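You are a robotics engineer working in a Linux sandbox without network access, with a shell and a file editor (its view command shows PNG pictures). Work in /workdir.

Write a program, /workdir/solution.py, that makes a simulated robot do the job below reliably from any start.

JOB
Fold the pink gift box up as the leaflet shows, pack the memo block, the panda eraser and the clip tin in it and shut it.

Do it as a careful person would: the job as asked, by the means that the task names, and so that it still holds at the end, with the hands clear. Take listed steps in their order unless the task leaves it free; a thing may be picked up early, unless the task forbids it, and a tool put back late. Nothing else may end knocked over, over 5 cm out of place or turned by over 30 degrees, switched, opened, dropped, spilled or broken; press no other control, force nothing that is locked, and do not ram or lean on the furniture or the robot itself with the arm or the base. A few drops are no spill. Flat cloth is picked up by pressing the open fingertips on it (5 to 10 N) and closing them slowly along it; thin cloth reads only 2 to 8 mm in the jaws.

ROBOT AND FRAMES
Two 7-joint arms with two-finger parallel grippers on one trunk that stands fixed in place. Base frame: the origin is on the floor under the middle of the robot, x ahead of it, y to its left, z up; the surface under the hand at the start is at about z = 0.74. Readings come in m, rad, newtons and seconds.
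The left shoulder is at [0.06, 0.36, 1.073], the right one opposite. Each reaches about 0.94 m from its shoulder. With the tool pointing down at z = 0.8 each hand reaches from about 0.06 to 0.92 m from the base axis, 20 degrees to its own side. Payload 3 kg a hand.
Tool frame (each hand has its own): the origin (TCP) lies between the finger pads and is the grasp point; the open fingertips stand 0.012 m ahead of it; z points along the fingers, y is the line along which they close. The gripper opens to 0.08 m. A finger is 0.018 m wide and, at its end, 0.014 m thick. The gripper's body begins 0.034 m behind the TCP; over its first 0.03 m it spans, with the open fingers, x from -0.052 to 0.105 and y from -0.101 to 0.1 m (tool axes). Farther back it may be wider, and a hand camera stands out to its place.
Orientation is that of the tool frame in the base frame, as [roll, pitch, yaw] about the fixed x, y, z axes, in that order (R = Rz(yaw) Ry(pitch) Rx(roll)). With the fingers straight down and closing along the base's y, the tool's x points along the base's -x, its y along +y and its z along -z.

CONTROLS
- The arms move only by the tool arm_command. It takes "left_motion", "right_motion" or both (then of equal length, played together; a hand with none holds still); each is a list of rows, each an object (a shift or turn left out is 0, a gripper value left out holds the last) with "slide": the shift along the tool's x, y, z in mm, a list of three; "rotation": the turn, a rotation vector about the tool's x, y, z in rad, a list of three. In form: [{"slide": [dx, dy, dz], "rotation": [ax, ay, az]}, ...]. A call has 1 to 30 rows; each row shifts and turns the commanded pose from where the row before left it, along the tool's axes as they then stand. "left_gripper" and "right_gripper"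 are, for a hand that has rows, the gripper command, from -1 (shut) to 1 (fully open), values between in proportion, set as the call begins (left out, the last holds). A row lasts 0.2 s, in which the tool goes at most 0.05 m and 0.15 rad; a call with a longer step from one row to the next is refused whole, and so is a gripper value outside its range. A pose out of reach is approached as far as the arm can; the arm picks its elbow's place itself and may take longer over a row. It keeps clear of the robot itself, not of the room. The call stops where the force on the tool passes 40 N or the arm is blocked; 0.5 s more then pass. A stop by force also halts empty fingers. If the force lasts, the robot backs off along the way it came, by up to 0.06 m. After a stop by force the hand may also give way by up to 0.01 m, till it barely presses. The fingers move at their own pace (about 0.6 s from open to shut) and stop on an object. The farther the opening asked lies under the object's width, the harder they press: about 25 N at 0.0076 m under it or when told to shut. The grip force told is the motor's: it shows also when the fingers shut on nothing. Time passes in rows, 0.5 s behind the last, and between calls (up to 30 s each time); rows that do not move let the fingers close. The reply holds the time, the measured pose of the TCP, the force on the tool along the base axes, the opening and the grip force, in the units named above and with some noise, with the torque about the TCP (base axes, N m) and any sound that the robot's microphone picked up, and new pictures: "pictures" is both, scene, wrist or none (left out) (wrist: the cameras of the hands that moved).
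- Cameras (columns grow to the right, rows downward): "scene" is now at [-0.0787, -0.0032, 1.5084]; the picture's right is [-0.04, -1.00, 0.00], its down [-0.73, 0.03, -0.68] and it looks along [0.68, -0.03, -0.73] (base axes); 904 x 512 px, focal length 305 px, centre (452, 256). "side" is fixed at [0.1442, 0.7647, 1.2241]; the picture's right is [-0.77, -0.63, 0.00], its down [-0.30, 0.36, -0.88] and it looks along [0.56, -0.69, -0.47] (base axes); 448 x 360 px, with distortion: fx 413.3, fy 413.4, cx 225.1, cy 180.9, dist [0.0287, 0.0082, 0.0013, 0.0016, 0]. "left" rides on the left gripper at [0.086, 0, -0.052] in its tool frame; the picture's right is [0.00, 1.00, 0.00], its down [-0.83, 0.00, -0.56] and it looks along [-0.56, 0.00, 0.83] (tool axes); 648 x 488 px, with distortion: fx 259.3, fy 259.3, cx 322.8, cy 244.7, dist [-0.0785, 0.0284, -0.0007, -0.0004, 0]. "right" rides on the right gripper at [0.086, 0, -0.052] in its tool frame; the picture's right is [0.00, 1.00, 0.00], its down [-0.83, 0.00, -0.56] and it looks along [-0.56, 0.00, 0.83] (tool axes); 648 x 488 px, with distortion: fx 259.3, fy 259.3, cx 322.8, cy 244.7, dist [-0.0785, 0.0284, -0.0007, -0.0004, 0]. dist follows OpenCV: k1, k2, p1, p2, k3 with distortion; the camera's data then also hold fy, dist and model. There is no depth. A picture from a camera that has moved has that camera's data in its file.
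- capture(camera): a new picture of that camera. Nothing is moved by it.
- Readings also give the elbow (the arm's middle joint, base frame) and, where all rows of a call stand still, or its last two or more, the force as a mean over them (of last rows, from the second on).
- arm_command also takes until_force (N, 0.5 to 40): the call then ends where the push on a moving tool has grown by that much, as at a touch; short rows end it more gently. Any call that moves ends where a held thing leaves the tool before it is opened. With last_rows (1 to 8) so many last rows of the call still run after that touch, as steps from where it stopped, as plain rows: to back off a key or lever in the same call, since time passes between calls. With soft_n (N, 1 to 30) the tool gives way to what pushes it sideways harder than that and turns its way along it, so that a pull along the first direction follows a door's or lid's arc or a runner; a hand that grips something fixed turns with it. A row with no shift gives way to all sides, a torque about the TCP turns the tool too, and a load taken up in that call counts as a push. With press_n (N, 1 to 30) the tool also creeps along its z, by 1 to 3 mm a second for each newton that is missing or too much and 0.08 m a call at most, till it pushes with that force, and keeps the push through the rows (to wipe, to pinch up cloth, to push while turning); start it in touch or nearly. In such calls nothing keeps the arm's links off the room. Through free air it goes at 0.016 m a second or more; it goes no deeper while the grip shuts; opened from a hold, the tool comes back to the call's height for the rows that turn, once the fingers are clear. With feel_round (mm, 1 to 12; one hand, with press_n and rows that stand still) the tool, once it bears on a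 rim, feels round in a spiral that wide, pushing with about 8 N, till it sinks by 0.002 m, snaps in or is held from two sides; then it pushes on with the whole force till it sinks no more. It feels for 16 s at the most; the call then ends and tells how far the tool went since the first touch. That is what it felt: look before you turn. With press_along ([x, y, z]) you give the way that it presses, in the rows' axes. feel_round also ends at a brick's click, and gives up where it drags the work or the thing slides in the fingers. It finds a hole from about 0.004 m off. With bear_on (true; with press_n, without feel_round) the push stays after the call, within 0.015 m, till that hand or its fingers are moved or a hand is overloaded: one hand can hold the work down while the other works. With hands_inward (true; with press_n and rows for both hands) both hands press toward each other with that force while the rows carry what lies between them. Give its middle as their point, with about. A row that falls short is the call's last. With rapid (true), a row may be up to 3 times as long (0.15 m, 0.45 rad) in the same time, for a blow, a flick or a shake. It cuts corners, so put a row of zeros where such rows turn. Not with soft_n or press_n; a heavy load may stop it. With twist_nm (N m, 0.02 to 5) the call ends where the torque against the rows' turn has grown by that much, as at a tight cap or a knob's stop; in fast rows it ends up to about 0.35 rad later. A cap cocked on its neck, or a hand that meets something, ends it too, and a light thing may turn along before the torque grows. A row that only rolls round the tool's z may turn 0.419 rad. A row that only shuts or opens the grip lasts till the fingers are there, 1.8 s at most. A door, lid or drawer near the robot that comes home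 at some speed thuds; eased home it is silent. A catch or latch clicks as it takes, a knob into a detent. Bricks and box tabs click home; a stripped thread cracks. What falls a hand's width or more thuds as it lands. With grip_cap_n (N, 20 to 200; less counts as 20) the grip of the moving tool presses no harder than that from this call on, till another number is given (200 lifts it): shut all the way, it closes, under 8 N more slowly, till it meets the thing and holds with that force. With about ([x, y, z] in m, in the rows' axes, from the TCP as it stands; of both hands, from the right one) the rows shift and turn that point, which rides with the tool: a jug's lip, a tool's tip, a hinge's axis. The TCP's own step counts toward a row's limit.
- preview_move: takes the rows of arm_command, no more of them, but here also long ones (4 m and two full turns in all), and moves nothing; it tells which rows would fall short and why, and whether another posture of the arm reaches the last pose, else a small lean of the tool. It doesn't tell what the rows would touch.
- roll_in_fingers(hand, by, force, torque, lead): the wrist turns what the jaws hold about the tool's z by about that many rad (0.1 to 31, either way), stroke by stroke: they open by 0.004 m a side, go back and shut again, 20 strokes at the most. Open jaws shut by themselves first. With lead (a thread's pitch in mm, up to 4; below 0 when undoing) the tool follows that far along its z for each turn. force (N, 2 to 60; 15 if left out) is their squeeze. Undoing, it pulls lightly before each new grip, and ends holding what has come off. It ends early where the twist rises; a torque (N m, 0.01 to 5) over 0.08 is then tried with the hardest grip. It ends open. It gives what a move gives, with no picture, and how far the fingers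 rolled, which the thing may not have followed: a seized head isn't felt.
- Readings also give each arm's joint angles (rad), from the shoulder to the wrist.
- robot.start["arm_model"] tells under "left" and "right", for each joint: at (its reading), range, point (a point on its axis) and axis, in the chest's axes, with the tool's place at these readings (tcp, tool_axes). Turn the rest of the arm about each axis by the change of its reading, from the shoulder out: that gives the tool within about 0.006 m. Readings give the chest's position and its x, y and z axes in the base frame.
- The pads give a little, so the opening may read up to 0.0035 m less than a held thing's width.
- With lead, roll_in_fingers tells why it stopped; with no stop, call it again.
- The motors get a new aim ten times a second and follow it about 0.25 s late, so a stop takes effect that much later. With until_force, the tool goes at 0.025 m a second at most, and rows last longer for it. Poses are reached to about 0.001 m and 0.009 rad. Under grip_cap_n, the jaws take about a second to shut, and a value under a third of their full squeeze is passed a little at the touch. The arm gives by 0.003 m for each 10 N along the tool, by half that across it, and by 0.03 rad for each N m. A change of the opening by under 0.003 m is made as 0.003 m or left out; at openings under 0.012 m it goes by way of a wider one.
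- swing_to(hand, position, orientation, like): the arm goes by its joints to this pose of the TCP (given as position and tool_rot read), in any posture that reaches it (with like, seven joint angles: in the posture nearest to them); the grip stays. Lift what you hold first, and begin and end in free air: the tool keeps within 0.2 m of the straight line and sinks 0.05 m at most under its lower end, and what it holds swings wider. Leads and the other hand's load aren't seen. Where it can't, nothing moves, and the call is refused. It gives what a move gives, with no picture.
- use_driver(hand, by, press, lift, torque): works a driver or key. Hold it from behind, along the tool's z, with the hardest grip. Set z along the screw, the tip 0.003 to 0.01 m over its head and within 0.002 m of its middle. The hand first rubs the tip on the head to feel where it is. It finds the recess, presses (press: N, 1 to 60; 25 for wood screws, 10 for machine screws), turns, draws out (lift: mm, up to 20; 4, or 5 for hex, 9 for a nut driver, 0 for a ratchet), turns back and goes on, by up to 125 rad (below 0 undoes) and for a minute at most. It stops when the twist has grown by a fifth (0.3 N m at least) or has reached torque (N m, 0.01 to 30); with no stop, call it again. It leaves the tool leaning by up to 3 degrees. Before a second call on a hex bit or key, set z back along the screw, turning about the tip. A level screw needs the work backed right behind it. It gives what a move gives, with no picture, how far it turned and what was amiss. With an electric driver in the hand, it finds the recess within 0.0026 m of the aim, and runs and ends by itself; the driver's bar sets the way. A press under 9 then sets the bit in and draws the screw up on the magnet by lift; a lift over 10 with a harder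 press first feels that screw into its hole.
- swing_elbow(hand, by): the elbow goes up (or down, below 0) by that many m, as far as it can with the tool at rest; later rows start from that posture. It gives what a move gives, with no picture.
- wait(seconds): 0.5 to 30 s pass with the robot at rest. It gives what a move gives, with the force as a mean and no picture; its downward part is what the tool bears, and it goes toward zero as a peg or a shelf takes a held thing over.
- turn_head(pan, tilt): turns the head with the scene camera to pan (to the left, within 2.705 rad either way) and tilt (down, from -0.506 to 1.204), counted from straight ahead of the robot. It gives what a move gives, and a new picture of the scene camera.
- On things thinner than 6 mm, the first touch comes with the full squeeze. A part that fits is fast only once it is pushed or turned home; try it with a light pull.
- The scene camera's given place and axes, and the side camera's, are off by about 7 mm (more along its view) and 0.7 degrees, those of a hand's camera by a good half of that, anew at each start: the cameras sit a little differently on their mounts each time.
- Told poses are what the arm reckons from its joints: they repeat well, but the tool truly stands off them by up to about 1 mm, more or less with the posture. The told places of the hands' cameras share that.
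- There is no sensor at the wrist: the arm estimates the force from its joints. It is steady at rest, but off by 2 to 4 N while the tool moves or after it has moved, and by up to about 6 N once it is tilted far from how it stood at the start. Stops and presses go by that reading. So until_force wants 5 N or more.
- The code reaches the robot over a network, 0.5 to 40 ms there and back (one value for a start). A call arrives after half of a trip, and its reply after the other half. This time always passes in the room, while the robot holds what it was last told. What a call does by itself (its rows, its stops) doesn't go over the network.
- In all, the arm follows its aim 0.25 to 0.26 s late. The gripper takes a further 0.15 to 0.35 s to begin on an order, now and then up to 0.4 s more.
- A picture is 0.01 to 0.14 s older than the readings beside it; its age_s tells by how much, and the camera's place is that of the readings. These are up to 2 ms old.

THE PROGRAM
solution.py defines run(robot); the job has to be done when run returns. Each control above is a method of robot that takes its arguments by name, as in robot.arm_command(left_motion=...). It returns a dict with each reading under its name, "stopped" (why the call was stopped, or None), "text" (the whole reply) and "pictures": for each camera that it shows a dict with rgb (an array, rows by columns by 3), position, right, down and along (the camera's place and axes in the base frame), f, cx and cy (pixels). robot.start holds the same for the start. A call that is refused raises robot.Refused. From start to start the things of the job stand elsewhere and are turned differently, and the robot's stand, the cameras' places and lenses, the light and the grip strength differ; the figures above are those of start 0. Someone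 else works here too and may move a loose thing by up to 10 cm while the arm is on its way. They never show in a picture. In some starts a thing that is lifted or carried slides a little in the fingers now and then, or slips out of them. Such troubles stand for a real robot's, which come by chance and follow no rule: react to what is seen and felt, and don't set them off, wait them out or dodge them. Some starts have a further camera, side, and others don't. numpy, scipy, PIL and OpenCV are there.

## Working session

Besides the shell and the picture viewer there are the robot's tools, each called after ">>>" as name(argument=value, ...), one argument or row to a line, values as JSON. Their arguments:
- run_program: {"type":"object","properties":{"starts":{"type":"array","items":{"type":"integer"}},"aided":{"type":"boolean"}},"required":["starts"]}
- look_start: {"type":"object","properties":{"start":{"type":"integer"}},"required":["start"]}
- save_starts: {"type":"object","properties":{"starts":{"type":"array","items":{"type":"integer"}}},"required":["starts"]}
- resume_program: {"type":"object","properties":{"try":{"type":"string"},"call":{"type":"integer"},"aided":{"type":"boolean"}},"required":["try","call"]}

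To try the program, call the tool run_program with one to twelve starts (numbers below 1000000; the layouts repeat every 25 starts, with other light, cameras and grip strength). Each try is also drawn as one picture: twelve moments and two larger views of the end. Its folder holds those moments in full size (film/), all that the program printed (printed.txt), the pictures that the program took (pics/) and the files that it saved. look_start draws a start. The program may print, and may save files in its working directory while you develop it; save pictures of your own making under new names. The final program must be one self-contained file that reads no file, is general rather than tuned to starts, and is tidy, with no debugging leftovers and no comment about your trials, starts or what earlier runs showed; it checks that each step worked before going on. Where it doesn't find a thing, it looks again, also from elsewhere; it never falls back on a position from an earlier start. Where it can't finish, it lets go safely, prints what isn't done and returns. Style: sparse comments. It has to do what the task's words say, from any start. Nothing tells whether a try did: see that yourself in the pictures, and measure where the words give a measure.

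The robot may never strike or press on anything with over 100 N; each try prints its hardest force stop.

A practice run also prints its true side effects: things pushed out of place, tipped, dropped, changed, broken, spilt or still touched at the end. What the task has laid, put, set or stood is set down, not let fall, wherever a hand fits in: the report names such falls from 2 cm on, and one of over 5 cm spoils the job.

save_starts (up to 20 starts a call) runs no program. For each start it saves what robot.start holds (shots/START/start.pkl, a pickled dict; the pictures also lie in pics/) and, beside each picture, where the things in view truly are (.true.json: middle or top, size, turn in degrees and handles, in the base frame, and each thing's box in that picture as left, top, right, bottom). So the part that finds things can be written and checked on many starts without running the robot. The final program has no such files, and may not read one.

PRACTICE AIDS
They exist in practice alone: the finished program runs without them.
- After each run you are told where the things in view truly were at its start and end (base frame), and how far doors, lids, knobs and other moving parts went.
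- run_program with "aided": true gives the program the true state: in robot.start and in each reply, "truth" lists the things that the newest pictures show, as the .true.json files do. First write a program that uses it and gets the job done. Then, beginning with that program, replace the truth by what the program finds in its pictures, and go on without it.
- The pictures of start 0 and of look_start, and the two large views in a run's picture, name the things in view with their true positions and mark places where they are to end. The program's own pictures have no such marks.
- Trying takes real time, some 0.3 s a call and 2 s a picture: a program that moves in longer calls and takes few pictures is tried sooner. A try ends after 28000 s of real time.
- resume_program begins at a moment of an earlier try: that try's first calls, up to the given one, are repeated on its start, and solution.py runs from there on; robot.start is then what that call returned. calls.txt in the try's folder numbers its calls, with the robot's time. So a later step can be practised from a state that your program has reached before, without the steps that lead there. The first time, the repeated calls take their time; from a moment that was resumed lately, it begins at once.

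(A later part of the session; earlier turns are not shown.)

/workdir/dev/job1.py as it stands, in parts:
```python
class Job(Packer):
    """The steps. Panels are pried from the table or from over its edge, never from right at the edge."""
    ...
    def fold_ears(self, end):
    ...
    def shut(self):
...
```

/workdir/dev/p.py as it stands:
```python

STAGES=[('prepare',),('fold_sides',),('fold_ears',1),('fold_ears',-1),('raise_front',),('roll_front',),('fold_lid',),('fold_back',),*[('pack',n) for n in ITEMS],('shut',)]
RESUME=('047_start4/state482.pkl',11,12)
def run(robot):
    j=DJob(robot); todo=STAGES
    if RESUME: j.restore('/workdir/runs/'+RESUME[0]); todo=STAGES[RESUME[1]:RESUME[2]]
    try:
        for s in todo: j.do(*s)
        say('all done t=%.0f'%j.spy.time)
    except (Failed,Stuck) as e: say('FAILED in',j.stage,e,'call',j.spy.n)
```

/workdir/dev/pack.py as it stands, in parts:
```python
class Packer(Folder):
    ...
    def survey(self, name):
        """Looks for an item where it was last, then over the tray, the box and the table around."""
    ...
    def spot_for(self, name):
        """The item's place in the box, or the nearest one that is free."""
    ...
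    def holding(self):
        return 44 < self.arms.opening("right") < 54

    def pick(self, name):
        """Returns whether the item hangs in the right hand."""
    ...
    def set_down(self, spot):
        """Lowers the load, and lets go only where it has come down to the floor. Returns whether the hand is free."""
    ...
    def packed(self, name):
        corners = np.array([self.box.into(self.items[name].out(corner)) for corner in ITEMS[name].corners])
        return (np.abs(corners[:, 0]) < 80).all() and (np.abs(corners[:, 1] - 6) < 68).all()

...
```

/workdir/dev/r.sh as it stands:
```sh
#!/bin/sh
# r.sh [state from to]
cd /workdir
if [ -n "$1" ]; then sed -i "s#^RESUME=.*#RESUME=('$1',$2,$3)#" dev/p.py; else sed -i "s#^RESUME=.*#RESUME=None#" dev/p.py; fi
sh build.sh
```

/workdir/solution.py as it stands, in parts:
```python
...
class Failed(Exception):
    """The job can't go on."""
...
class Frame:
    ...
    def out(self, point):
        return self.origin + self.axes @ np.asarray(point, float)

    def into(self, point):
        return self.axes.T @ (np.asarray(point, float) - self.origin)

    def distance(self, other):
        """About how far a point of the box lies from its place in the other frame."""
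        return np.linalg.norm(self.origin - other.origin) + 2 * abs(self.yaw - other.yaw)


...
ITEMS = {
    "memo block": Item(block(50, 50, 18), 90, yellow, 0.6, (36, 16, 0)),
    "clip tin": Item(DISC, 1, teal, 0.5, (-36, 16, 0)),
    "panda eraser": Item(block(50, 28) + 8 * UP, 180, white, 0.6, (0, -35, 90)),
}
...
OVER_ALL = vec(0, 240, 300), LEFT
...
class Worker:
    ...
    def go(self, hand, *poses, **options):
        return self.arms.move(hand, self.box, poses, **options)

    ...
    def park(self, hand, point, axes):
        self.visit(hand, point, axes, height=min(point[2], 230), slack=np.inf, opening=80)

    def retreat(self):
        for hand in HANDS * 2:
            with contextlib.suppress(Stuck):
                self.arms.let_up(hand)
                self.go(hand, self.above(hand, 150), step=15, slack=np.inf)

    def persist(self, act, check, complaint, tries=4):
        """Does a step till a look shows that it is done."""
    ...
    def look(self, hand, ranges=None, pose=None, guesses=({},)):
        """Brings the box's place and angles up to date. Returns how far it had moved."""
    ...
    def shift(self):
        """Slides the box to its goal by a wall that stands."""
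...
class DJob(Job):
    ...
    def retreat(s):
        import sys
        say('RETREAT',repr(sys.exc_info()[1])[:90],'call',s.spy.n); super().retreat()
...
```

```bash
cd /workdir; cat dev/job0.py dev/fold.py
```

```text
LEFT, RIGHT = ACROSS["left"], ACROSS["right"]
OTHER = {"left": "right", "right": "left"}
LOOKOUT = {"left": (vec(0, 70, 200), LEFT), "right": (vec(0, -120, 200), RIGHT)}
OVER_LID = vec(0, 280, 200), LEFT
OVER_ALL = vec(0, 240, 300), LEFT
HIGH_UP = vec(0, -100, 300), RIGHT
BESIDE = vec(-60, 20, 260), ALONG
AT_FRONT = vec(0, -190, 170), rx(20) @ RIGHT
SHOULDER, REACH = vec(60, -360), 780    # the right shoulder, and how far that hand reaches upright


class Worker:
    """Keeps track of the box, and moves the hands in its frame."""

    def __init__(self, robot):
        self.robot, self.arms = robot, Arms(robot)
        self.mounts = {camera: np.zeros(6) for camera in ("scene", *HANDS)}
        self.box, self.angles = Frame(600, 100, TABLE, 0), {}
        self.goal = self.tray = self.edge = None

    def go(self, hand, *poses, **options):
        return self.arms.move(hand, self.box, poses, **options)

    def where(self, hand):
        return self.box.into(self.arms.pose(hand)[0])

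    def above(self, hand, height):
        point, rot = self.arms.aim[hand]
        point = self.box.into(point)
        return vec(point[0], point[1], max(height, point[2])), self.box.axes.T @ rot

    def visit(self, hand, point, axes, height=110, slack=5, **options):
        """Goes up, over and down to a pose."""
        self.arms.let_up(hand)
        over = vec(point[0], point[1], max(height, point[2]))
        self.go(hand, self.above(hand, height), (over, axes), (point, axes), slack=np.inf, **options)
        if np.linalg.norm(self.where(hand) - point) > 2.5:
            self.arms.settle(hand)
            self.go(hand, (point, axes), slack=slack)

    def park(self, hand, point, axes):
        self.visit(hand, point, axes, height=min(point[2], 230), slack=np.inf, opening=80)

    def retreat(self):
        for hand in HANDS * 2:
            with contextlib.suppress(Stuck):
                self.arms.let_up(hand)
                self.go(hand, self.above(hand, 150), step=15, slack=np.inf)

    def persist(self, act, check, complaint, tries=4):
        """Does a step till a look shows that it is done."""
        for attempt in range(tries):
            try:
                act(attempt)
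            except Stuck:
                self.retreat()
            try:
                if check():
                    return
            except Stuck:
                self.retreat()
        raise Failed(complaint)

    def view(self, camera):
        return View(camera, self.robot.capture(camera=camera)["pictures"][camera], self.mounts[camera])

    def view_from(self, hand, point, axes):
        self.park(hand, point, axes)
        self.arms.wait(0.5)
        return self.view(hand)

    def fit(self, view, angles, ranges):
        fits = [measure(view, self.box, angles, ranges)]
        if fits[0].share < 0.62:
            rough = self.box
            for span, swing in ((140, 36), (40, 9)):
                rough = search_box([view], rough, angles, span, swing)[1]
            fits.append(measure(view, rough, angles, ranges))
        return max(fits, key=lambda fit: fit.good * fit.share)

    def look(self, hand, ranges=None, pose=None, guesses=({},)):
        """Brings the box's place and angles up to date. Returns how far it had moved."""
        point, axes = pose or LOOKOUT[hand]
        for aside in ((0, 0, 0), (-40, 0, 50), (30, 0, 110)):
            view = self.view_from(hand, point + aside, axes)
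            fit = max((self.fit(view, {**self.angles, **guess}, ranges or {}) for guess in guesses),
                      key=lambda fit: fit.matched * fit.share)
            if fit.good:
                moved = fit.box.distance(self.box)
                self.box = fit.box
                self.angles = {name: angle for name, angle in fit.angles.items() if name in self.angles or abs(angle) > 3}
                return moved
        raise Failed("the box can't be made out")

    def angle(self, name):
        return self.angles.get(name, 0)

    def least(self, names):
        return min(map(self.angle, names))

    def touch(self, hand, point, axes, opening):
        """Lowers the fingertips on the card. Returns whether they met it at the point's height."""
        self.visit(hand, vec(point[0], point[1], TIP + WALL + 12), axes, opening=opening)
        if self.go(hand, (point + UP * (TIP + 8), axes), step=5, until_force=9):
            self.go(hand, (point + UP * (TIP - 6), axes), step=2.5, until_force=6)
        return abs(self.where(hand)[2] - point[2] - TIP) < 7

    def secure(self, hand, point, axes, ranges=None, pose=None, newtons=24, opening=80):
        """One hand holds the card down, and the other looks whether it still lies where it was."""
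        other = OTHER[hand]
        pose = pose or LOOKOUT[other]
        for _ in range(3):
            if self.box.distance(self.goal) > 60:
                self.shift() if self.angle("far") > 70 else self.lay_out()
            self.park(other, *pose)
            held = self.touch(hand, point, axes, opening)
            if held:
                self.arms.bear_on(hand, newtons)
            if self.look(other, ranges, pose) < 14 and held:
                return
            self.park(hand, *LOOKOUT[hand])
        raise Stuck("the box doesn't stay put")

    def find_blank(self):
        views = [View(camera, self.robot.start["pictures"][camera], self.mounts[camera]) for camera in (*HANDS, "scene")]
        for lookout in ((480, 150), (600, 300), (480, 0), None):
            score, self.box = search_box(views, Frame(600, 100, TABLE, 0), {}, 400, 90)
            if score > 0.5:
                return views
            if lookout:
                self.arms.move("left", WORLD, [(vec(*lookout, TABLE + 340), ALONG)], slack=np.inf)
                views = [self.view("left"), self.view("scene")]
        raise Failed("the flat box isn't to be seen")

    def find_tray(self, views):
        rough = search_tray(sorted(views, key=lambda view: view.camera != "right"), (600, -150), 400)[1]
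        for x, y in (rough.origin[:2], (600, -200), (650, -380), (720, -120)):
            lookout = vec(x - 60, min(y, self.box.origin[1] - 260), TABLE + 270)
            self.arms.move("right", WORLD, [(lookout, ALONG)], slack=np.inf)
            self.arms.wait(0.5)
            score, self.tray = search_tray([self.view("right")], (x, y), 200)
            if score > 0.4:
                return
        raise Failed("the tray isn't to be seen")

    def find_edge(self):
        for u, v, height in ((0, 70, 200), (-60, 0, 280), (-100, 60, 330)):
            self.edge = search_edge(self.view_from("left", vec(u, v, height), rz(-self.box.yaw) @ LEFT), self.box)
            if self.edge:
                return
        raise Failed("the table's edge isn't to be seen")

    def tray_reach(self):
        return self.tray.origin[1] + (block(*TRAY) @ self.tray.axes.T)[:, 1].max()

    def calibrate(self):
        """Finds how the hand cameras sit on their mounts, from turned views of the flat box."""
        poses = {"left": ((0, 70, 200, -90), (-10, 80, 260, 0), (40, 160, 230, -115)),
                 "right": ((-10, -120, 260, 0), (20, -130, 170, 115), (0, -120, 200, 90))}
        for _ in range(3):
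            back = rz(-self.box.yaw / 2)
            views = [self.view_from(hand, back @ pose[:3], back @ back @ rz(pose[3]) @ ALONG)
                     for hand in HANDS for pose in poses[hand]]
            box = search_box(views[:1], self.box, {}, 40, 9)[1]
            for count in (1, 3, 6):
                fit = Fit(views[:count], box, {}, calibrate=HANDS, reaches=(14, 10, 6, 4, 3))
                box = fit.box
            if all(Fit([view.moved(fit.mounts)], box, {}, reaches=(3,)).share > 0.55 for view in views):
                self.box = box
                self.mounts.update(fit.mounts)
                return
            self.box = search_box(views[::-1], self.box, {}, 160, 45)[1]
        raise Failed("the views of the box don't agree")

    def lay_out(self):
        """Drags the flat box under two fingertips till it lies about square where both hands reach it."""
        def drag(attempt):
            way, swing = self.goal.origin - self.box.origin, self.goal.yaw - self.box.yaw
            way = way + V * np.clip((7 * (abs(swing) - 8) - np.linalg.norm(way)) / 2, 0, 80)     # it turns only while it slides
            if not self.touch("left", vec(0, 30, CARD), LEFT, 80):
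                return
            grip = self.where("left")
            count = int(np.clip(np.linalg.norm(way) / 5, 8, 27))
            frames = [Frame(*(self.box.origin + 1.1 * way * s), self.box.yaw + np.clip(1.3 * swing, -45, 45) * s ** 1.5)
                      for s in np.r_[0, 0, np.linspace(0, 1, count)]]
            try:
                self.arms.move("left", WORLD, [(frame.out(grip), frame.axes @ LEFT) for frame in frames], press_n=12)
            finally:
                self.arms.bearing.add("left")
                point, axes = self.arms.pose("left")
                turned = np.degrees(Rotation.from_matrix(axes @ (self.box.axes @ LEFT).T).as_rotvec()[2])
                slid = (point - self.box.out(grip)) * (1, 1, 0)
                self.box = Frame(*(self.box.origin + 0.85 * slid), self.box.yaw + 0.55 * turned)

        def lies_well():
            self.look("left")
            near_edge = vec(-SIDE - WALL, 55, 0)
            way = self.goal.out(near_edge) - self.box.out(near_edge)
            return abs(way[0]) < 18 and abs(self.goal.origin[1] - self.box.origin[1]) < 22 and abs(self.box.yaw) < 13

        self.park("right", self.box.into(self.goal.out(vec(-30, -260, 220))), rz(-self.box.yaw) @ RIGHT)
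        if not lies_well():
            self.persist(drag, lies_well, "the box won't slide into reach", tries=8)

    def shift(self):
        """Slides the box to its goal by a wall that stands."""
        if self.angle("inner") > 60:
            hand, grasp, thickness = "right", (vec(0, -EAR, 28 + TIP), ALONG), 10
        else:
            hand, grasp, thickness = "left", (vec(SIDE, 0, 24 + TIP), LEFT), CARD

        def slide(attempt):
            self.visit(hand, grasp[0] + 35 * UP, grasp[1], opening=36)
            if self.go(hand, grasp, step=5, until_force=8):
                try:
                    self.arms.grip(hand, 0)
                    if -3 < self.arms.opening(hand) - thickness < 6:
                        self.box = self.goal
                        self.go(hand, grasp, step=12)
                finally:
                    self.arms.grip(hand, 36)

        def arrived():
            self.look(hand)
            return self.box.distance(self.goal) < 12

        if self.box.distance(self.goal) > 12:
            self.park(OTHER[hand], *(OVER_LID if hand == "right" else (vec(0, -220, 200), RIGHT)))
            self.persist(slide, arrived, "the box won't slide")


def pusher(hinge, out, axes):
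    """The pose for a fingertip whose leading lower edge is so far out from a crease and so high."""
    k = int(abs(axes[:, 1] @ out) > abs(axes[:, 0] @ out))
    corner = -np.sign(axes[:, k] @ out) * FINGER[k] * axes[:, k] + TIP * axes[:, 2]
    corner = corner + np.sign(-axes[2, 1 - k]) * FINGER[1 - k] * axes[:, 1 - k] * (abs(axes[2, 1 - k]) > 0.02)
    return lambda reach, height: (hinge + out * reach + UP * height - corner, axes)


def by_finger(corner, tilt, opening):
    """The pose, closing along v, that puts the inner corner of the fingertip toward the lid at a (v, z)."""
    axes = rx(tilt) @ ALONG
    return vec(0, *corner) - opening / 2 * axes[:, 1] - TIP * axes[:, 2], axes


def on_inner(front, top, inner, tilt, opening):
    """One fingertip on the inner wall's outer face, with whichever of its corners comes first."""
    slope = front + top + inner
    leading = FINGER[1] * (slope + tilt < 180)
    corner = vec(-END, 1.5) + 1.5 * vec(-sind(slope), -cosd(slope)) - leading * vec(cosd(tilt), sind(tilt))
    for length, a in ((WALL, front), (ROLL, front + top), (32 + leading, slope)):
        corner += length * vec(-cosd(a), sind(a))
    return by_finger(corner, tilt, opening)


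def by_flap(back, flap):
    """The pose that pinches the flap while the lid and the back wall lie in one plane."""
    point = vec(0, END, 1.5) + (WALL + LID) * vec(0, cosd(back), sind(back)) + 28 * vec(0, cosd(back + flap), sind(back + flap))
    return point, rx(back + flap - 90) @ ALONG


def on_lid(wall, lid, length):
    """The left fingertip on the lid's outer face; late in the arc it rolls onto its rear edge."""
    a = wall + lid
    tilt = min(50, 195 - a)
    axes = rx(-tilt) @ LEFT
    rolled = a > 180 - tilt
    length -= 2 * FINGER[0] * rolled
    point = vec(0, END + WALL * cosd(wall) + length * cosd(a) + 1.5 * sind(a),
                1.5 + WALL * sind(wall) + length * sind(a) - 1.5 * cosd(a))
    return point - TIP * axes[:, 2] - (1 if rolled else -1) * FINGER[0] * axes[:, 0], axes


def astride(lid):
    """One left finger on the lid, the other behind the back wall."""
    axes = rx(lid - 98) @ ALONG
    length = 79 * axes[1, 1] / sind(lid) - 2
    point = vec(0, END - length * sind(lid) + 1.5 * cosd(lid), 1.5 + WALL + length * cosd(lid) + 1.5 * sind(lid))
    return point + 40 * axes[:, 1] - TIP * axes[:, 2], axes


class Folder(Worker):
    """The single strokes. A crease keeps little more than half its bend, so each is bent well past its angle."""

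    def pry(self, hand, hinge, out, length, axes, angle=50):
        """Lifts a flat panel by its edge, far enough that it stays off the table."""
        tip, preload = pusher(hinge, out, axes), 5
        dip = 0.4 if out[0] < 0 else -0.7       # a push away from the robot bends the arm down by itself
        self.visit(hand, *tip(length + 7, 16), opening=0)
        self.go(hand, tip(length + 7, 6), step=3)
        self.go(hand, tip(length + 7, -4), step=0.7, until_force=6)
        ground = self.where(hand)[2] - tip(0, 0)[0][2]
        for low in ground - 0.8 * np.arange(3):
            self.go(hand, tip(length + 7, ground + 1), step=8)
            self.go(hand, tip(length + 7, low + 0.5), step=0.7)
            idle = self.arms.force(hand)
            if not self.go(hand, tip(length - 8, low + 0.5), step=1.5, until_force=6):
                break
        else:
            raise Stuck("the fingertip finds no edge")
        edge = (self.where(hand) - tip(0, 0)[0]) @ out
        self.go(hand, tip(edge + 2, low + 0.5), tip(edge + 2, low + dip), tip(edge - preload, low + dip), step=1.8)
        preload += np.clip((10 - (self.arms.force(hand) - idle) @ self.box.axes @ out) / 2, 0, 2)
        self.go(hand, tip(edge - preload, low + dip + 0.4))
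        for part in np.array_split(np.linspace(0, angle, 13)[1:], 3):
            self.go(hand, *[tip(edge - preload - length * (1 - cosd(a)), low + length * sind(a)) for a in part],
                    step=0.09 * length)
        self.arms.wait(1)
        self.go(hand, tip(length + 8, 0.55 * length), step=8)

    def bend(self, hand, hinge, out, length, axes, angle, dwell):
        tip, below = pusher(hinge, out, axes), 9

        def on(a):
            radius, drop = (length, below) if a <= 90 else (length - below, 0)
            return tip(radius * cosd(a) + 1.5 * sind(a) - 3, 1.5 - 1.5 * cosd(a) + radius * sind(a) - drop)

        self.visit(hand, *tip(length + 6, on(18)[0][2] - tip(0, 0)[0][2]), opening=0)
        for part in np.array_split(np.linspace(18, angle, 18), 2):
            self.go(hand, *[on(a) for a in part], step=7)
        self.arms.wait(dwell)
        self.go(hand, on((angle + 95) / 2), on(95), tip(22, length - below), step=15)

    def tuck_ear(self, hand, side, end, axes):
        """Ploughs an ear round with one finger while the other backs the side wall."""
        def at(inward, along, z=30, opening=34):
            return vec(side * (SIDE - inward + opening / 2), end * (EAR + along + FINGER[0]), z + TIP), axes

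        self.visit(hand, *at(-32, 42), opening=34)
        if not self.go(hand, at(-14, 42), at(5, 35.5, 32), at(17, 21, 33.5), at(22, 4, 33.5), at(22, -12, 32),
                       step=5, until_force=12):
            self.go(hand, at(10, 42, 34), step=5)
            raise Stuck("an ear jams")
        self.go(hand, at(20, -24, 30, 22), at(18, -38, 30, 20), step=4, opening=20)
        self.arms.wait(5)
        self.go(hand, at(19, -20, 30, 20), at(19, 12, 30, 20), step=8)

    def roll_in(self, bias):
        """One finger tips the inner wall over and down while the other keeps the front wall from falling back.

        The front wall stays short of upright, or it would push the ears under the inner wall."""
        hand, wide = "right", 45
        front, top, inner = map(self.angle, ("front", "top", "inner"))

        def behind(tilt, z, opening, fallen=0):
            """The outer fingertip so high behind the front wall."""
            slack = (3 - bias) * min(1, tilt / 20) + z * sind(fallen)
            corner = -END - 0.7 - slack + opening * cosd(tilt), z * cosd(fallen) + opening * sind(tilt)
            return by_finger(corner, tilt, opening)

        if top + inner < 66:
            states = [*np.linspace((front, top, inner, 25), (88 + bias, top, inner, 32), 6),
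                      *np.linspace((88 + bias, top, inner, 32), (85 + bias, 66 - inner, inner, 36), 7)[1:]]
            way_in = [on_inner(*state, wide) for state in states]
            self.visit(hand, way_in[0][0] - 25 * V, way_in[0][1], height=130, opening=wide)
            self.go(hand, *way_in, step=4)
        else:       # the walls are curled enough to lie between the fingers
            way_in = [behind(36, 40, 64, fallen) for fallen in np.linspace(105 - front, 0, 8)]
            self.visit(hand, way_in[0][0] - 25 * V, way_in[0][1], height=130, opening=64)
            self.go(hand, *way_in, step=4)
            for opening in (58, 52, wide):
                self.go(hand, behind(36, 38, opening), step=2, opening=opening)
        for tilt, z, opening in ((36, 22, wide), (24, 24, 40), (10, 25, 35)):
            if not self.go(hand, behind(tilt, z, opening), step=2.5, opening=opening, until_force=17):
                self.go(hand, behind(24, 34, wide), behind(36, 43, wide), behind(36, 60, wide, 60), step=6, opening=wide)
                raise Stuck("the inner wall jams")
        for z in (18, 12, 6):
            self.go(hand, behind(0, z, 31), step=2.5, opening=31, until_force=22)

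    def pinch_front(self, tilt):
        """Squeezes the two walls together and rocks the tabs into their slots."""
        hand = "right"
        for _ in range(2):
            self.go(hand, (vec(0, -73, 6 + TIP), ALONG), step=2, opening=0)
        for a in range(5, tilt + 1, 5):
            self.go(hand, (vec(0, -END - 1.5, 8) + rx(a) @ vec(0, 10.5 - 0.28 * a, TIP), rx(a) @ ALONG), step=1)
            self.arms.wait(0.5)
        self.go(hand, (vec(0, -EAR, 7 + TIP), ALONG), step=1)
        self.arms.wait(1)
        self.go(hand, (vec(0, -76, 8 + TIP), ALONG), step=2, opening=31)
        self.arms.wait(1)

    def raise_back(self):
        """Swings the back wall up by the flap, and gives the flap its bend again on the way back."""
        hand = "left"
        point, axes = by_flap(0, 70)
        self.visit(hand, point + vec(0, 13, 25), axes, height=150, opening=40)
        self.go(hand, (point + 13 * V, axes), (point, axes), step=5)
        try:
            self.arms.grip(hand, 0)
            if self.arms.opening(hand) > 0.8:
                for part in np.array_split(np.linspace((0, 70), (94, 30), 25)[1:], 3):
                    self.go(hand, *[by_flap(*state) for state in part], step=8, slack=25)
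                self.arms.wait(4)
                self.go(hand, *[by_flap(*state) for state in np.linspace((94, 30), (42, 98), 14)[1:]], step=8, slack=25)
                self.arms.wait(2)
        finally:
            self.arms.grip(hand, 40)
        point, axes = self.above(hand, 0)
        self.go(hand, (point - 45 * axes[:, 2], axes), step=8)

    def open_lid(self):
        """Lays a lid that has sprung up flat again, which takes most of the bend out of its creases."""
        tip, back, lid = pusher(END * V, -V, LEFT), self.angle("back"), self.angle("lid")
        path = [tip(6 * sind(b + a) - WALL * cosd(b) - 147 * cosd(b + a), WALL * sind(b) + 147 * sind(b + a) + 6 * cosd(b + a))
                for b, a in (*np.linspace((back, lid), (0, lid), 5), *np.linspace((0, lid), (0, 1), 5))]
        self.visit("left", path[0][0] - 55 * V, LEFT, height=260, opening=0)
        self.go("left", *path, step=5, until_force=14)
        self.arms.wait(4)
        self.go("left", path[-3], path[-5], (path[-6][0] + vec(0, -70, 60), LEFT), step=15)

    def swing_lid(self):
        """The back wall comes upright before the lid goes down, or the wings would land on the ears."""
        hand = "left"
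        self.visit(hand, *on_lid(25, 0, 215), height=260, opening=0)
        self.go(hand, on_lid(25, 0, 130))
        self.go(hand, *[on_lid(a, 0, 128 + a / 30) for a in (45, 60, 75)], step=15)
        if self.go(hand, *[on_lid(90, a, 131 + a / 25) for a in (0, 10, 20, 30, 38)], step=5, until_force=14):
            self.go("right", (vec(0, -130, 70), rx(35) @ RIGHT), (vec(0, -170, 110), rx(45) @ RIGHT), opening=40)
            if self.go(hand, *[on_lid(90, a, 133) for a in (48, 58, 65, 73)], step=5, until_force=14):
                return
        raise Stuck("the lid jams")

    def tuck(self):
        """The left hand takes lid and back wall between its fingers, the right pushes the flap in."""
        low, tip = (pusher(vec(0, 0, 0), -V, rx(tilt) @ RIGHT) for tilt in (45, 33))
        self.go("right", low(73, 152), low(42, 131), opening=44)
        self.go("right", low(42, 106.5), step=6)
        self.go("left", self.above("left", 150))
        point, axes = astride(70)
        self.go("left", (point + vec(0, 39, 70), axes), (point + vec(0, 14, 30), axes), opening=80)
        if not self.go("left", (point + 9 * V, axes), (point, axes), step=4, until_force=14):
            raise Stuck("the fingers miss the back wall")
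        self.go("right", low(57, 130))
        for extra in (0, 2, 4):
            self.go("right", tip(110, 125), tip(98, 103), step=20)
            for pose in (tip(92, 91), tip(88.5, 85), tip(82, 79.5), tip(74.5, 76), tip(63.5 - extra, 75)):
                self.go("right", pose, step=2)
            for lid, height in ((73, 73), (76, 71), (79, 69)):
                self.go("right", tip(64 - extra, height), step=4)
                self.go("left", astride(lid), step=4)
            self.go("right", tip(81, 74), tip(156, 110), step=15)
            self.go("left", *[astride(lid) for lid in (82, 85, 88, 90, 92, 93)], step=2, until_force=12)
            if self.where("left")[2] < astride(93)[0][2] + 3.5:
                break
            self.go("left", *[astride(lid) for lid in (84, 77, 70)], step=3)        # the flap has stayed outside
        self.arms.wait(3)
        point, axes = self.above("left", 0)
        self.go("left", (point + vec(0, 4, 7), axes), (point + vec(0, 4, 17), axes), (point + vec(0, 4, 100), axes), step=10)
```

```bash
cd /workdir; cat dev/pack.py dev/job1.py
```

```text
class Packer(Folder):
    CARRY = WALL + 36       # the TCP's height with an item in the hand

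    def __init__(self, robot):
        super().__init__(robot)
        self.items, self.source = {}, None

    def floor(self, place):
        if (np.abs(self.box.into(place.origin)[:2]) < (SIDE, END)).all():
            return TABLE + CARD
        return TRAY_FLOOR if (np.abs(self.tray.into(place.origin)[:2]) < vec(*TRAY) / 2).all() else TABLE

    def sight(self, view, name, around, span):
        score, place = search_item(view, ITEMS[name], around.origin, span, self.floor(around))
        if self.floor(place) != self.floor(around):
            score, place = search_item(view, ITEMS[name], place.origin, 10, self.floor(place))
        if score > ITEMS[name].enough:
            self.items[name] = place
            return place

    def bearing_of(self, place):
        """A place's direction from the right shoulder, and how far it lies beyond the upright hand's reach."""
        x, y = place.origin[:2] - SHOULDER
        return np.degrees(np.arctan2(y, x)), max(0, np.hypot(x, y) - REACH)

    def over(self, place, height):
        """The right hand's pose over a place, in the box's frame. It leans for far places."""
        direction, beyond = self.bearing_of(place)
        lean = min(22, beyond / 3.1 / max(0.5, cosd(place.yaw - direction)))
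        axes = rz(place.yaw - self.box.yaw) @ ry(-lean) @ ALONG
        return self.box.into(place.origin + UP * height) - 7 * axes[:, 2] * (1, 1, 0), axes

    def survey(self, name):
        """Looks for an item where it was last, then over the tray, the box and the table around."""
        middle = (self.box.origin + self.tray.origin) / 2
        spots = [self.items.get(name, self.tray).origin, self.tray.origin, self.box.origin, middle,
                 middle + 130 * U, self.tray.origin - 160 * V, middle - 130 * U, self.tray.origin + 130 * U]
        for spot in spots:
            around = Frame(*spot, 0)
            view = self.view_from("right", *self.over(Frame(*(spot - 30 * U), 0), 230))
            for other in ITEMS:
                if other in self.items and other != name:
                    self.sight(view, other, self.items[other], 60)
                elif other != name:
                    self.sight(view, other, around, 200)
            place = self.sight(view, name, around, 200)
            if place:
                return place
        raise Failed(f"the {name} isn't to be seen")

    def clearance(self, name, place, spread):
        """The least room that the other items leave for fingers so far to either side of a place."""
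        tips = [place.out(s * spread * V) for s in (1, -1)]
        return min((np.linalg.norm((tip - other.origin)[:2]) - 42 for tip in tips
                    for key, other in self.items.items() if key != name), default=50)

    def grasp_on(self, name, place):
        """The grasp, as a frame whose y the jaws close along, that leaves the fingers most room."""
        direction, beyond = self.bearing_of(place)

        def merit(grasp):
            gaps = [self.clearance(name, grasp, 42), 12]
            if self.floor(place) == TABLE + CARD:
                gaps += [(vec(SIDE - 17, END - 20) - np.abs(self.box.into(grasp.out(s * 42 * V))[:2])).min() for s in (1, -1)]
            return min(gaps) - abs(grasp.yaw - direction) * (1 + beyond) / 20

        yaws = place.yaw + 90 + max(ITEMS[name].period, 10) * np.arange(-36, 37)
        return max((Frame(*place.origin[:2], self.floor(place), yaw) for yaw in yaws if -50 <= yaw < 130), key=merit)

    def spot_for(self, name):
        """The item's place in the box, or the nearest one that is free."""
        own_u, own_v, yaw = ITEMS[name].place
        own = self.box.out(vec(own_u, own_v, CARD))
        spots = [Frame(*self.box.out(vec(u, v, CARD)), self.box.yaw + yaw)
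                 for u in (own_u, -42, -20, 0, 20, 42) for v in (own_v, -20, 0, 52 if yaw else 32)]
        return max(spots, key=lambda spot: min(self.clearance(name, spot, 36), self.clearance(name, spot, 0) - 16, 0)
                   - np.linalg.norm(spot.origin - own) / 50)

    def holding(self):
        return 44 < self.arms.opening("right") < 54

    def pick(self, name):
        """Returns whether the item hangs in the right hand."""
        hand, place = "right", self.survey(name)
        for _ in range(3):
            seen = self.sight(self.view_from(hand, *self.over(self.grasp_on(name, place), 100)), name, place, 60)
            if seen is None:
                return False
            place, steady = seen, np.linalg.norm(seen.origin - place.origin) < 12
            if steady:
                break
        self.source = grasp = self.grasp_on(name, place)
        self.go(hand, self.over(grasp, 85), self.over(grasp, TIP + 58), opening=70)
        if self.go(hand, self.over(grasp, TIP + 7), step=5, until_force=7):
            self.arms.grip(hand, 0)
            if self.holding():
                self.go(hand, self.above(hand, self.CARRY), step=15, carrying=True)
                return self.holding()
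        self.arms.grip(hand, 70)
        self.go(hand, self.above(hand, self.CARRY))
        return False

    def set_down(self, spot):
        """Lowers the load, and lets go only where it has come down to the floor. Returns whether the hand is free."""
        hand = "right"
        self.go(hand, self.above(hand, self.CARRY), self.over(spot, TABLE + self.CARRY - spot.origin[2]), step=20, carrying=True)
        if self.holding() and self.go(hand, self.over(spot, TIP + 27), step=5, until_force=6, carrying=True):
            self.go(hand, self.over(spot, TIP + 2), step=2, until_force=5, carrying=True)
        free = not self.holding() or self.where(hand)[2] < TIP + 25
        if free:
            self.arms.grip(hand, 62)
        self.go(hand, self.above(hand, self.CARRY), step=20, carrying=True)
        return free

    def packed(self, name):
        corners = np.array([self.box.into(self.items[name].out(corner)) for corner in ITEMS[name].corners])
        return (np.abs(corners[:, 0]) < 80).all() and (np.abs(corners[:, 1] - 6) < 68).all()

    def pack(self, name):
        def act(attempt):
            if not self.holding() and self.box.distance(self.goal) > 30:
                self.shift()
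                self.park("left", *OVER_ALL)
            if self.holding() or self.pick(name):
                self.look("left", pose=OVER_ALL)
                spot = self.spot_for(name)
                if self.box.distance(self.goal) < 40 and self.set_down(spot):
                    self.items[name] = spot
                else:
                    self.set_down(self.source)

        def is_in():
            if self.holding():
                return False
            self.survey(name)
            return self.packed(name)

        self.persist(act, is_in, f"the {name} isn't in the box", tries=7)


class Job(Packer):
    """The steps. Panels are pried from the table or from over its edge, never from right at the edge."""

    def prepare(self):
        self.find_tray(self.find_blank())
        self.calibrate()
        self.find_edge()
        x = self.edge + 95 if self.edge >= 450 else max(560, self.edge + 185)
        self.goal = Frame(x, max(180, self.tray_reach() + 230), TABLE, 0)
        self.lay_out()

    def fold_sides(self):
        ranges = {side: (0, 99) for side in SIDES.values()}

        def act(attempt):
            if self.least(ranges) < 12:
                self.secure("right", vec(10, -66, CARD), rx(18) @ RIGHT)
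                for s, side in SIDES.items():
                    if self.angle(side) < 12:
                        self.pry("left", vec(s * SIDE, 55, 0), s * U, WALL, LEFT)
                        self.angles[side] = 21
            self.secure("right", vec(10, -160, CARD), RIGHT, ranges)
            for s in (-1, 1):
                if self.least(ranges) >= 12 and self.angle(SIDES[s]) < 80:
                    self.bend("left", vec(s * SIDE, 0, 0), s * U, WALL, LEFT, 158, 6)
                    self.angles[SIDES[s]] = 86

        def stand():
            self.look("left", ranges)
            return self.least(ranges) >= 80

        self.persist(act, stand, "the side walls don't stand", tries=8)

    def fold_ears(self, end):
        hand, axes = ("left", LEFT) if end > 0 else ("right", rx(12) @ RIGHT)
        ears = {f"{side} {ENDS[end]} ear": s for s, side in SIDES.items()}
        x = max(560, self.edge + 45)
        self.goal = Frame(x, max(180, self.tray_reach() + 222), TABLE, -min(6, (x - 560) / 6))

        def act(attempt):
            self.shift()
            if end > 0:
                self.secure("right", vec(10, -160, CARD), RIGHT)
            else:
                self.secure("left", vec(10, 170, CARD), LEFT)
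            for ear, s in ears.items():
                if self.angle(ear) < 70:
                    self.tuck_ear(hand, s, end, axes)
                    self.angles[ear] = 91

        def stay_in():
            self.look(hand, {ear: (-12, 108) for ear in ears})
            return self.least(ears) >= 70

        self.persist(act, stay_in, "the ears don't stay in")

    def raise_front(self):
        def act(attempt):
            if self.angle("front") < 16:
                self.secure("left", vec(0, 45, CARD), rx(-12) @ ALONG, pose=(vec(0, -150, 200), RIGHT), opening=0)
                self.pry("right", vec(0, -END, 0), -V, FRONT, ALONG, 52)
                self.angles["front"] = 22
            self.secure("left", vec(10, 190, CARD), LEFT, {"front": (0, 60)}, newtons=22)
            if self.angle("front") >= 16:
                self.bend("right", vec(0, -END, 0), -V, FRONT, ALONG, 92, 2)
                self.angles.update(front=48, top=4, inner=1)

        def is_up():
            self.look("right", {"front": (0, 75), "top": (0, 60)})
            return self.angle("front") > 38

        self.persist(act, is_up, "the front wall doesn't come up", tries=7)

    def roll_front(self):
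        heard = len(self.arms.sounds)

        def clicked():
            return any("click" in sound for sound in self.arms.sounds[heard:])

        def act(attempt):
            if attempt:
                self.secure("left", vec(10, 190, CARD), LEFT, pose=HIGH_UP, newtons=22)
            try:
                self.roll_in((0, -2, 1, -3)[attempt])
                for tilt in (15, 20, 25):
                    if not clicked():
                        self.pinch_front(tilt)
            finally:
                self.arms.grip("right", 34)
            self.go("right", self.above("right", 110), step=15)

        def locked():
            if clicked():
                self.angles.update(front=89, top=83, inner=97)
                self.look("right", {"front": (30, 96)})
            else:
                self.angles.update(front=51, top=56, inner=25)
                self.look("right", {"front": (30, 96), "top": (0, 90), "inner": (0, 75)}, HIGH_UP)
            return clicked() and self.angle("front") > 80

        self.persist(act, locked, "the tabs aren't in their slots")

    def fold_lid(self):
        """Creases the wings and the flap while the lid still lies flat and can be held down."""
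        y = max(80, self.tray_reach() + 110)
        furthest = min(600, SHOULDER[0] + np.sqrt(840 ** 2 - (y + 175 - SHOULDER[1]) ** 2))
        x = np.clip(furthest, self.edge + 45, self.edge + 100) if self.edge >= 445 else max(560, self.edge + 155)
        self.goal = Frame(x, y, TABLE, 0)
        wings = {f"{side} wing": s for s, side in SIDES.items()}
        hinge, axes = vec(0, END + WALL + LID, 0), rx(-10) @ LEFT

        def act(attempt):
            self.shift()
            self.secure("right", vec(np.clip(furthest - x, -25, 0), 165, CARD), rx(18) @ RIGHT, pose=OVER_LID, newtons=26, opening=30)
            for wing, s in wings.items():
                if self.angle(wing) < 12:
                    self.pry("left", vec(s * LID_SIDE, 260, 0), s * U, WING, axes)
                if self.angle(wing) < 86:
                    self.bend("left", vec(s * LID_SIDE, 260, 0), s * U, WING, axes, 154 + 3 * attempt, 5)
                    self.angles[wing] = 88
            if self.angle("flap") < 12:
                self.pry("left", hinge + 50 * U, V, FLAP, ALONG)
            if self.angle("flap") < 45:
                self.bend("left", hinge, V, FLAP, LEFT, 98, 2)
                self.angles["flap"] = 56

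        def stay_up():
            self.look("left", {name: (0, 99) for name in (*wings, "flap")}, OVER_LID)
            return self.least(wings) >= 86 and self.angle("flap") >= 45

        self.persist(act, stay_up, "the lid's wings and flap don't stay up", tries=8)

    def hold_front(self, pose=OVER_ALL):
        self.secure("right", vec(0, -86, WALL + 4), rx(35) @ RIGHT, pose=pose, newtons=18, opening=60)

    def fold_back(self):
        def act(attempt):
            if self.angle("flap") < 40 and self.angle("back") < 8:
                self.fold_lid()
            self.goal = Frame(max(self.goal.origin[0], self.edge + 102), self.goal.origin[1], TABLE, 0)
            self.shift()
            self.hold_front()
            self.raise_back()
            self.angles.update(back=32, lid=4)

        def is_up():
            self.look("left", {"back": (0, 72), "lid": (0, 45), "flap": (0, 75)}, OVER_ALL)
            return self.angle("back") + self.angle("lid") / 2 > 25

        if self.angle("back") < 10 or not is_up():
            self.persist(act, is_up, "the back wall stays flat")

    def shut(self):
        self.goal = Frame(self.goal.origin[0], max(self.goal.origin[1], self.tray_reach() + 140), TABLE, 0)
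        guesses = [dict(back=back, lid=lid, flap=flap)
                   for back, lid, flap in ((88, 93, 86), (52, 51, 44), (76, 51, 44), (45, 10, 55))]

        def act(attempt):
            self.shift()
            if self.angle("lid") > 30:
                self.hold_front(BESIDE)
                self.open_lid()
                self.angles.update(back=20, lid=20)
                self.fold_back()
            self.hold_front()
            self.swing_lid()
            self.box = Frame(*self.box.out(-10 * V), self.box.yaw)
            self.angles.update(back=90, lid=71)
            self.look("right", pose=AT_FRONT)
            self.tuck()

        def stays_shut():
            self.park("right", *AT_FRONT)
            self.park("left", *BESIDE)
            self.arms.wait(3)
            self.look("left", pose=BESIDE, guesses=guesses)
            return self.angle("back") + self.angle("lid") > 170

        self.persist(act, stays_shut, "the lid doesn't stay shut")
```

```bash
cd /workdir; cp -r dev old/dev_052; python - <<'E'
import re
p='dev/fold.py'; s=open(p).read()
s=s.replace('''            for pose in (tip(92, 91), tip(88.5, 85), tip(82, 79.5), tip(74.5, 76), tip(63.5 - extra, 75)):
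                self.go("right", pose, step=2)
''','''            self.go("right", tip(92, 91), tip(88.5, 85), tip(82, 79.5), tip(74.5, 76), tip(63.5 - extra, 75), step=2)
''')
open(p,'w').write(s)
p='dev/pack.py'; s=open(p).read()
old=s[s.index('    def packed(self, name):'):]
new='''    def packed(self, name):
        if self.holding():
            return False
        place = self.survey(name)
        corners = np.array([self.box.into(place.out(corner)) for corner in ITEMS[name].corners])
        return (np.abs(corners[:, 0]) < 80).all() and (np.abs(corners[:, 1] - 6) < 68).all()

    def pack(self, name):
        def act(attempt):
            if not self.holding() and self.box.distance(self.goal) > 30:
                self.shift()
                self.park("left", *OVER_ALL)
            if self.holding() or self.pick(name):
                self.look("left", pose=OVER_ALL)
                spot = self.spot_for(name)
                if self.box.distance(self.goal) < 40 and self.set_down(spot):
                    self.items[name] = spot
                else:
                    self.set_down(self.source)

        self.persist(act, lambda: self.packed(name), f"the {name} isn't in the box", tries=7)

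    def pack_all(self):
        missing = list(ITEMS)
        for _ in range(3):
            for name in missing:
                self.pack(name)
            missing = [name for name in ITEMS if not self.packed(name)]
            if not missing:
                return
        raise Failed(f"the {missing[0]} doesn't stay in the box")
'''
s=s.replace(old,new); open(p,'w').write(s)
p='dev/job1.py'; s=open(p).read()
s+='''
    def let_go(self):
        """Puts a load back where it was taken from, and lifts the open hands away."""
        with contextlib.suppress(Stuck, self.robot.Refused):
            if self.source and self.holding():
                self.set_down(self.source)
        with contextlib.suppress(Stuck, self.robot.Refused):
            self.retreat()
'''
open(p,'w').write(s)
open('dev/main.py','w').write('''

def run(robot):
    job = Job(robot)
    steps = [
        ("laying the box out", job.prepare),
        ("the side walls", job.fold_sides),
        ("the back ears", lambda: job.fold_ears(1)),
        ("the front ears", lambda: job.fold_ears(-1)),
        ("the front wall", job.raise_front),
        ("the tabs", job.roll_front),
        ("the wings and the flap", job.fold_lid),
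        ("the back wall", job.fold_back),
        ("the packing", job.pack_all),
        ("shutting the lid", job.shut),
    ]
    for done, (_, step) in enumerate(steps):
        try:
            step()
        except (Failed, Stuck, robot.Refused) as trouble:
            job.let_go()
            print(f"Stopped: {trouble}. Not done: {', '.join(name for name, _ in steps[done:])}.")
            return
    print("The box is folded, packed and shut.")
''')
p='dev/p.py'; s=open(p).read()
s=s.replace("*[('pack',n) for n in ITEMS]","('pack_all',)")
open(p,'w').write(s)
E
cat build.sh; cat dev/lg.sh; dev/r.sh; grep -n "extra" solution.py | head; python -c "import solution"
```

```text
cd /workdir; cat dev/core.py dev/shape.py dev/see.py dev/job0.py dev/fold.py dev/pack.py dev/job1.py dev/dbg.py dev/p.py > solution.py; python3 -m py_compile solution.py
#!/bin/sh
# lg.sh run from to [width]
awk -v a=$2 -v b=$3 '{ if ($1 ~ /^[0-9]+$/) n=$1; if (n>=a && n<=b && $2!="capture" && !($2=="wait" && NF==2)) print }' /workdir/runs/*$1/log.txt | sed 's/  */ /g; s/\[ /[/g; s/ \]/]/g; s/(the readings.*//' | cut -c1-${4:-170}
963:        for extra in (0, 2, 4):
965:            self.go("right", tip(92, 91), tip(88.5, 85), tip(82, 79.5), tip(74.5, 76), tip(63.5 - extra, 75), step=2)
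967:                self.go("right", tip(64 - extra, height), step=4)
1341:            extra=' '.join(l for l in r['text'].split('\n') if not l.startswith(('time','chest','head pan','stops so')) and 'joints allow' not in l and 'still pressing' not in l and 'mean force' not in l and l.split(':')[0] not in s.start)
1342:            if 'as much as was asked' in extra: extra='TOUCH'
1343:            elif extra in s.seen: extra=extra[:25]
1344:            s.seen.add(extra)
1349:                    log(s.n,h[0],F.into(q).round(1),'e%s'%e if abs(e).max()>1.5 else '','ea%.0f'%ea if ea>1.5 else '','F',(F.axes.T@vec(*r[h+'_force'])).round().astype(int),'w%.0f'%(1000*r[h+'_gripper_width'])+('/%.0fN'%r[h+'_gripper_force'] if r[h+'_gripper_force']>2 else ''),'|o%.0f'%np.linalg.norm(r[HANDS[h=='left']+'_force']),b and F.into(vec(*b['centre'])*1000).round().astype(int),b and '%.0f'%(b['yaw']-F.yaw),b and b['tilt'] or '',s.angles(),extra[:260])
```

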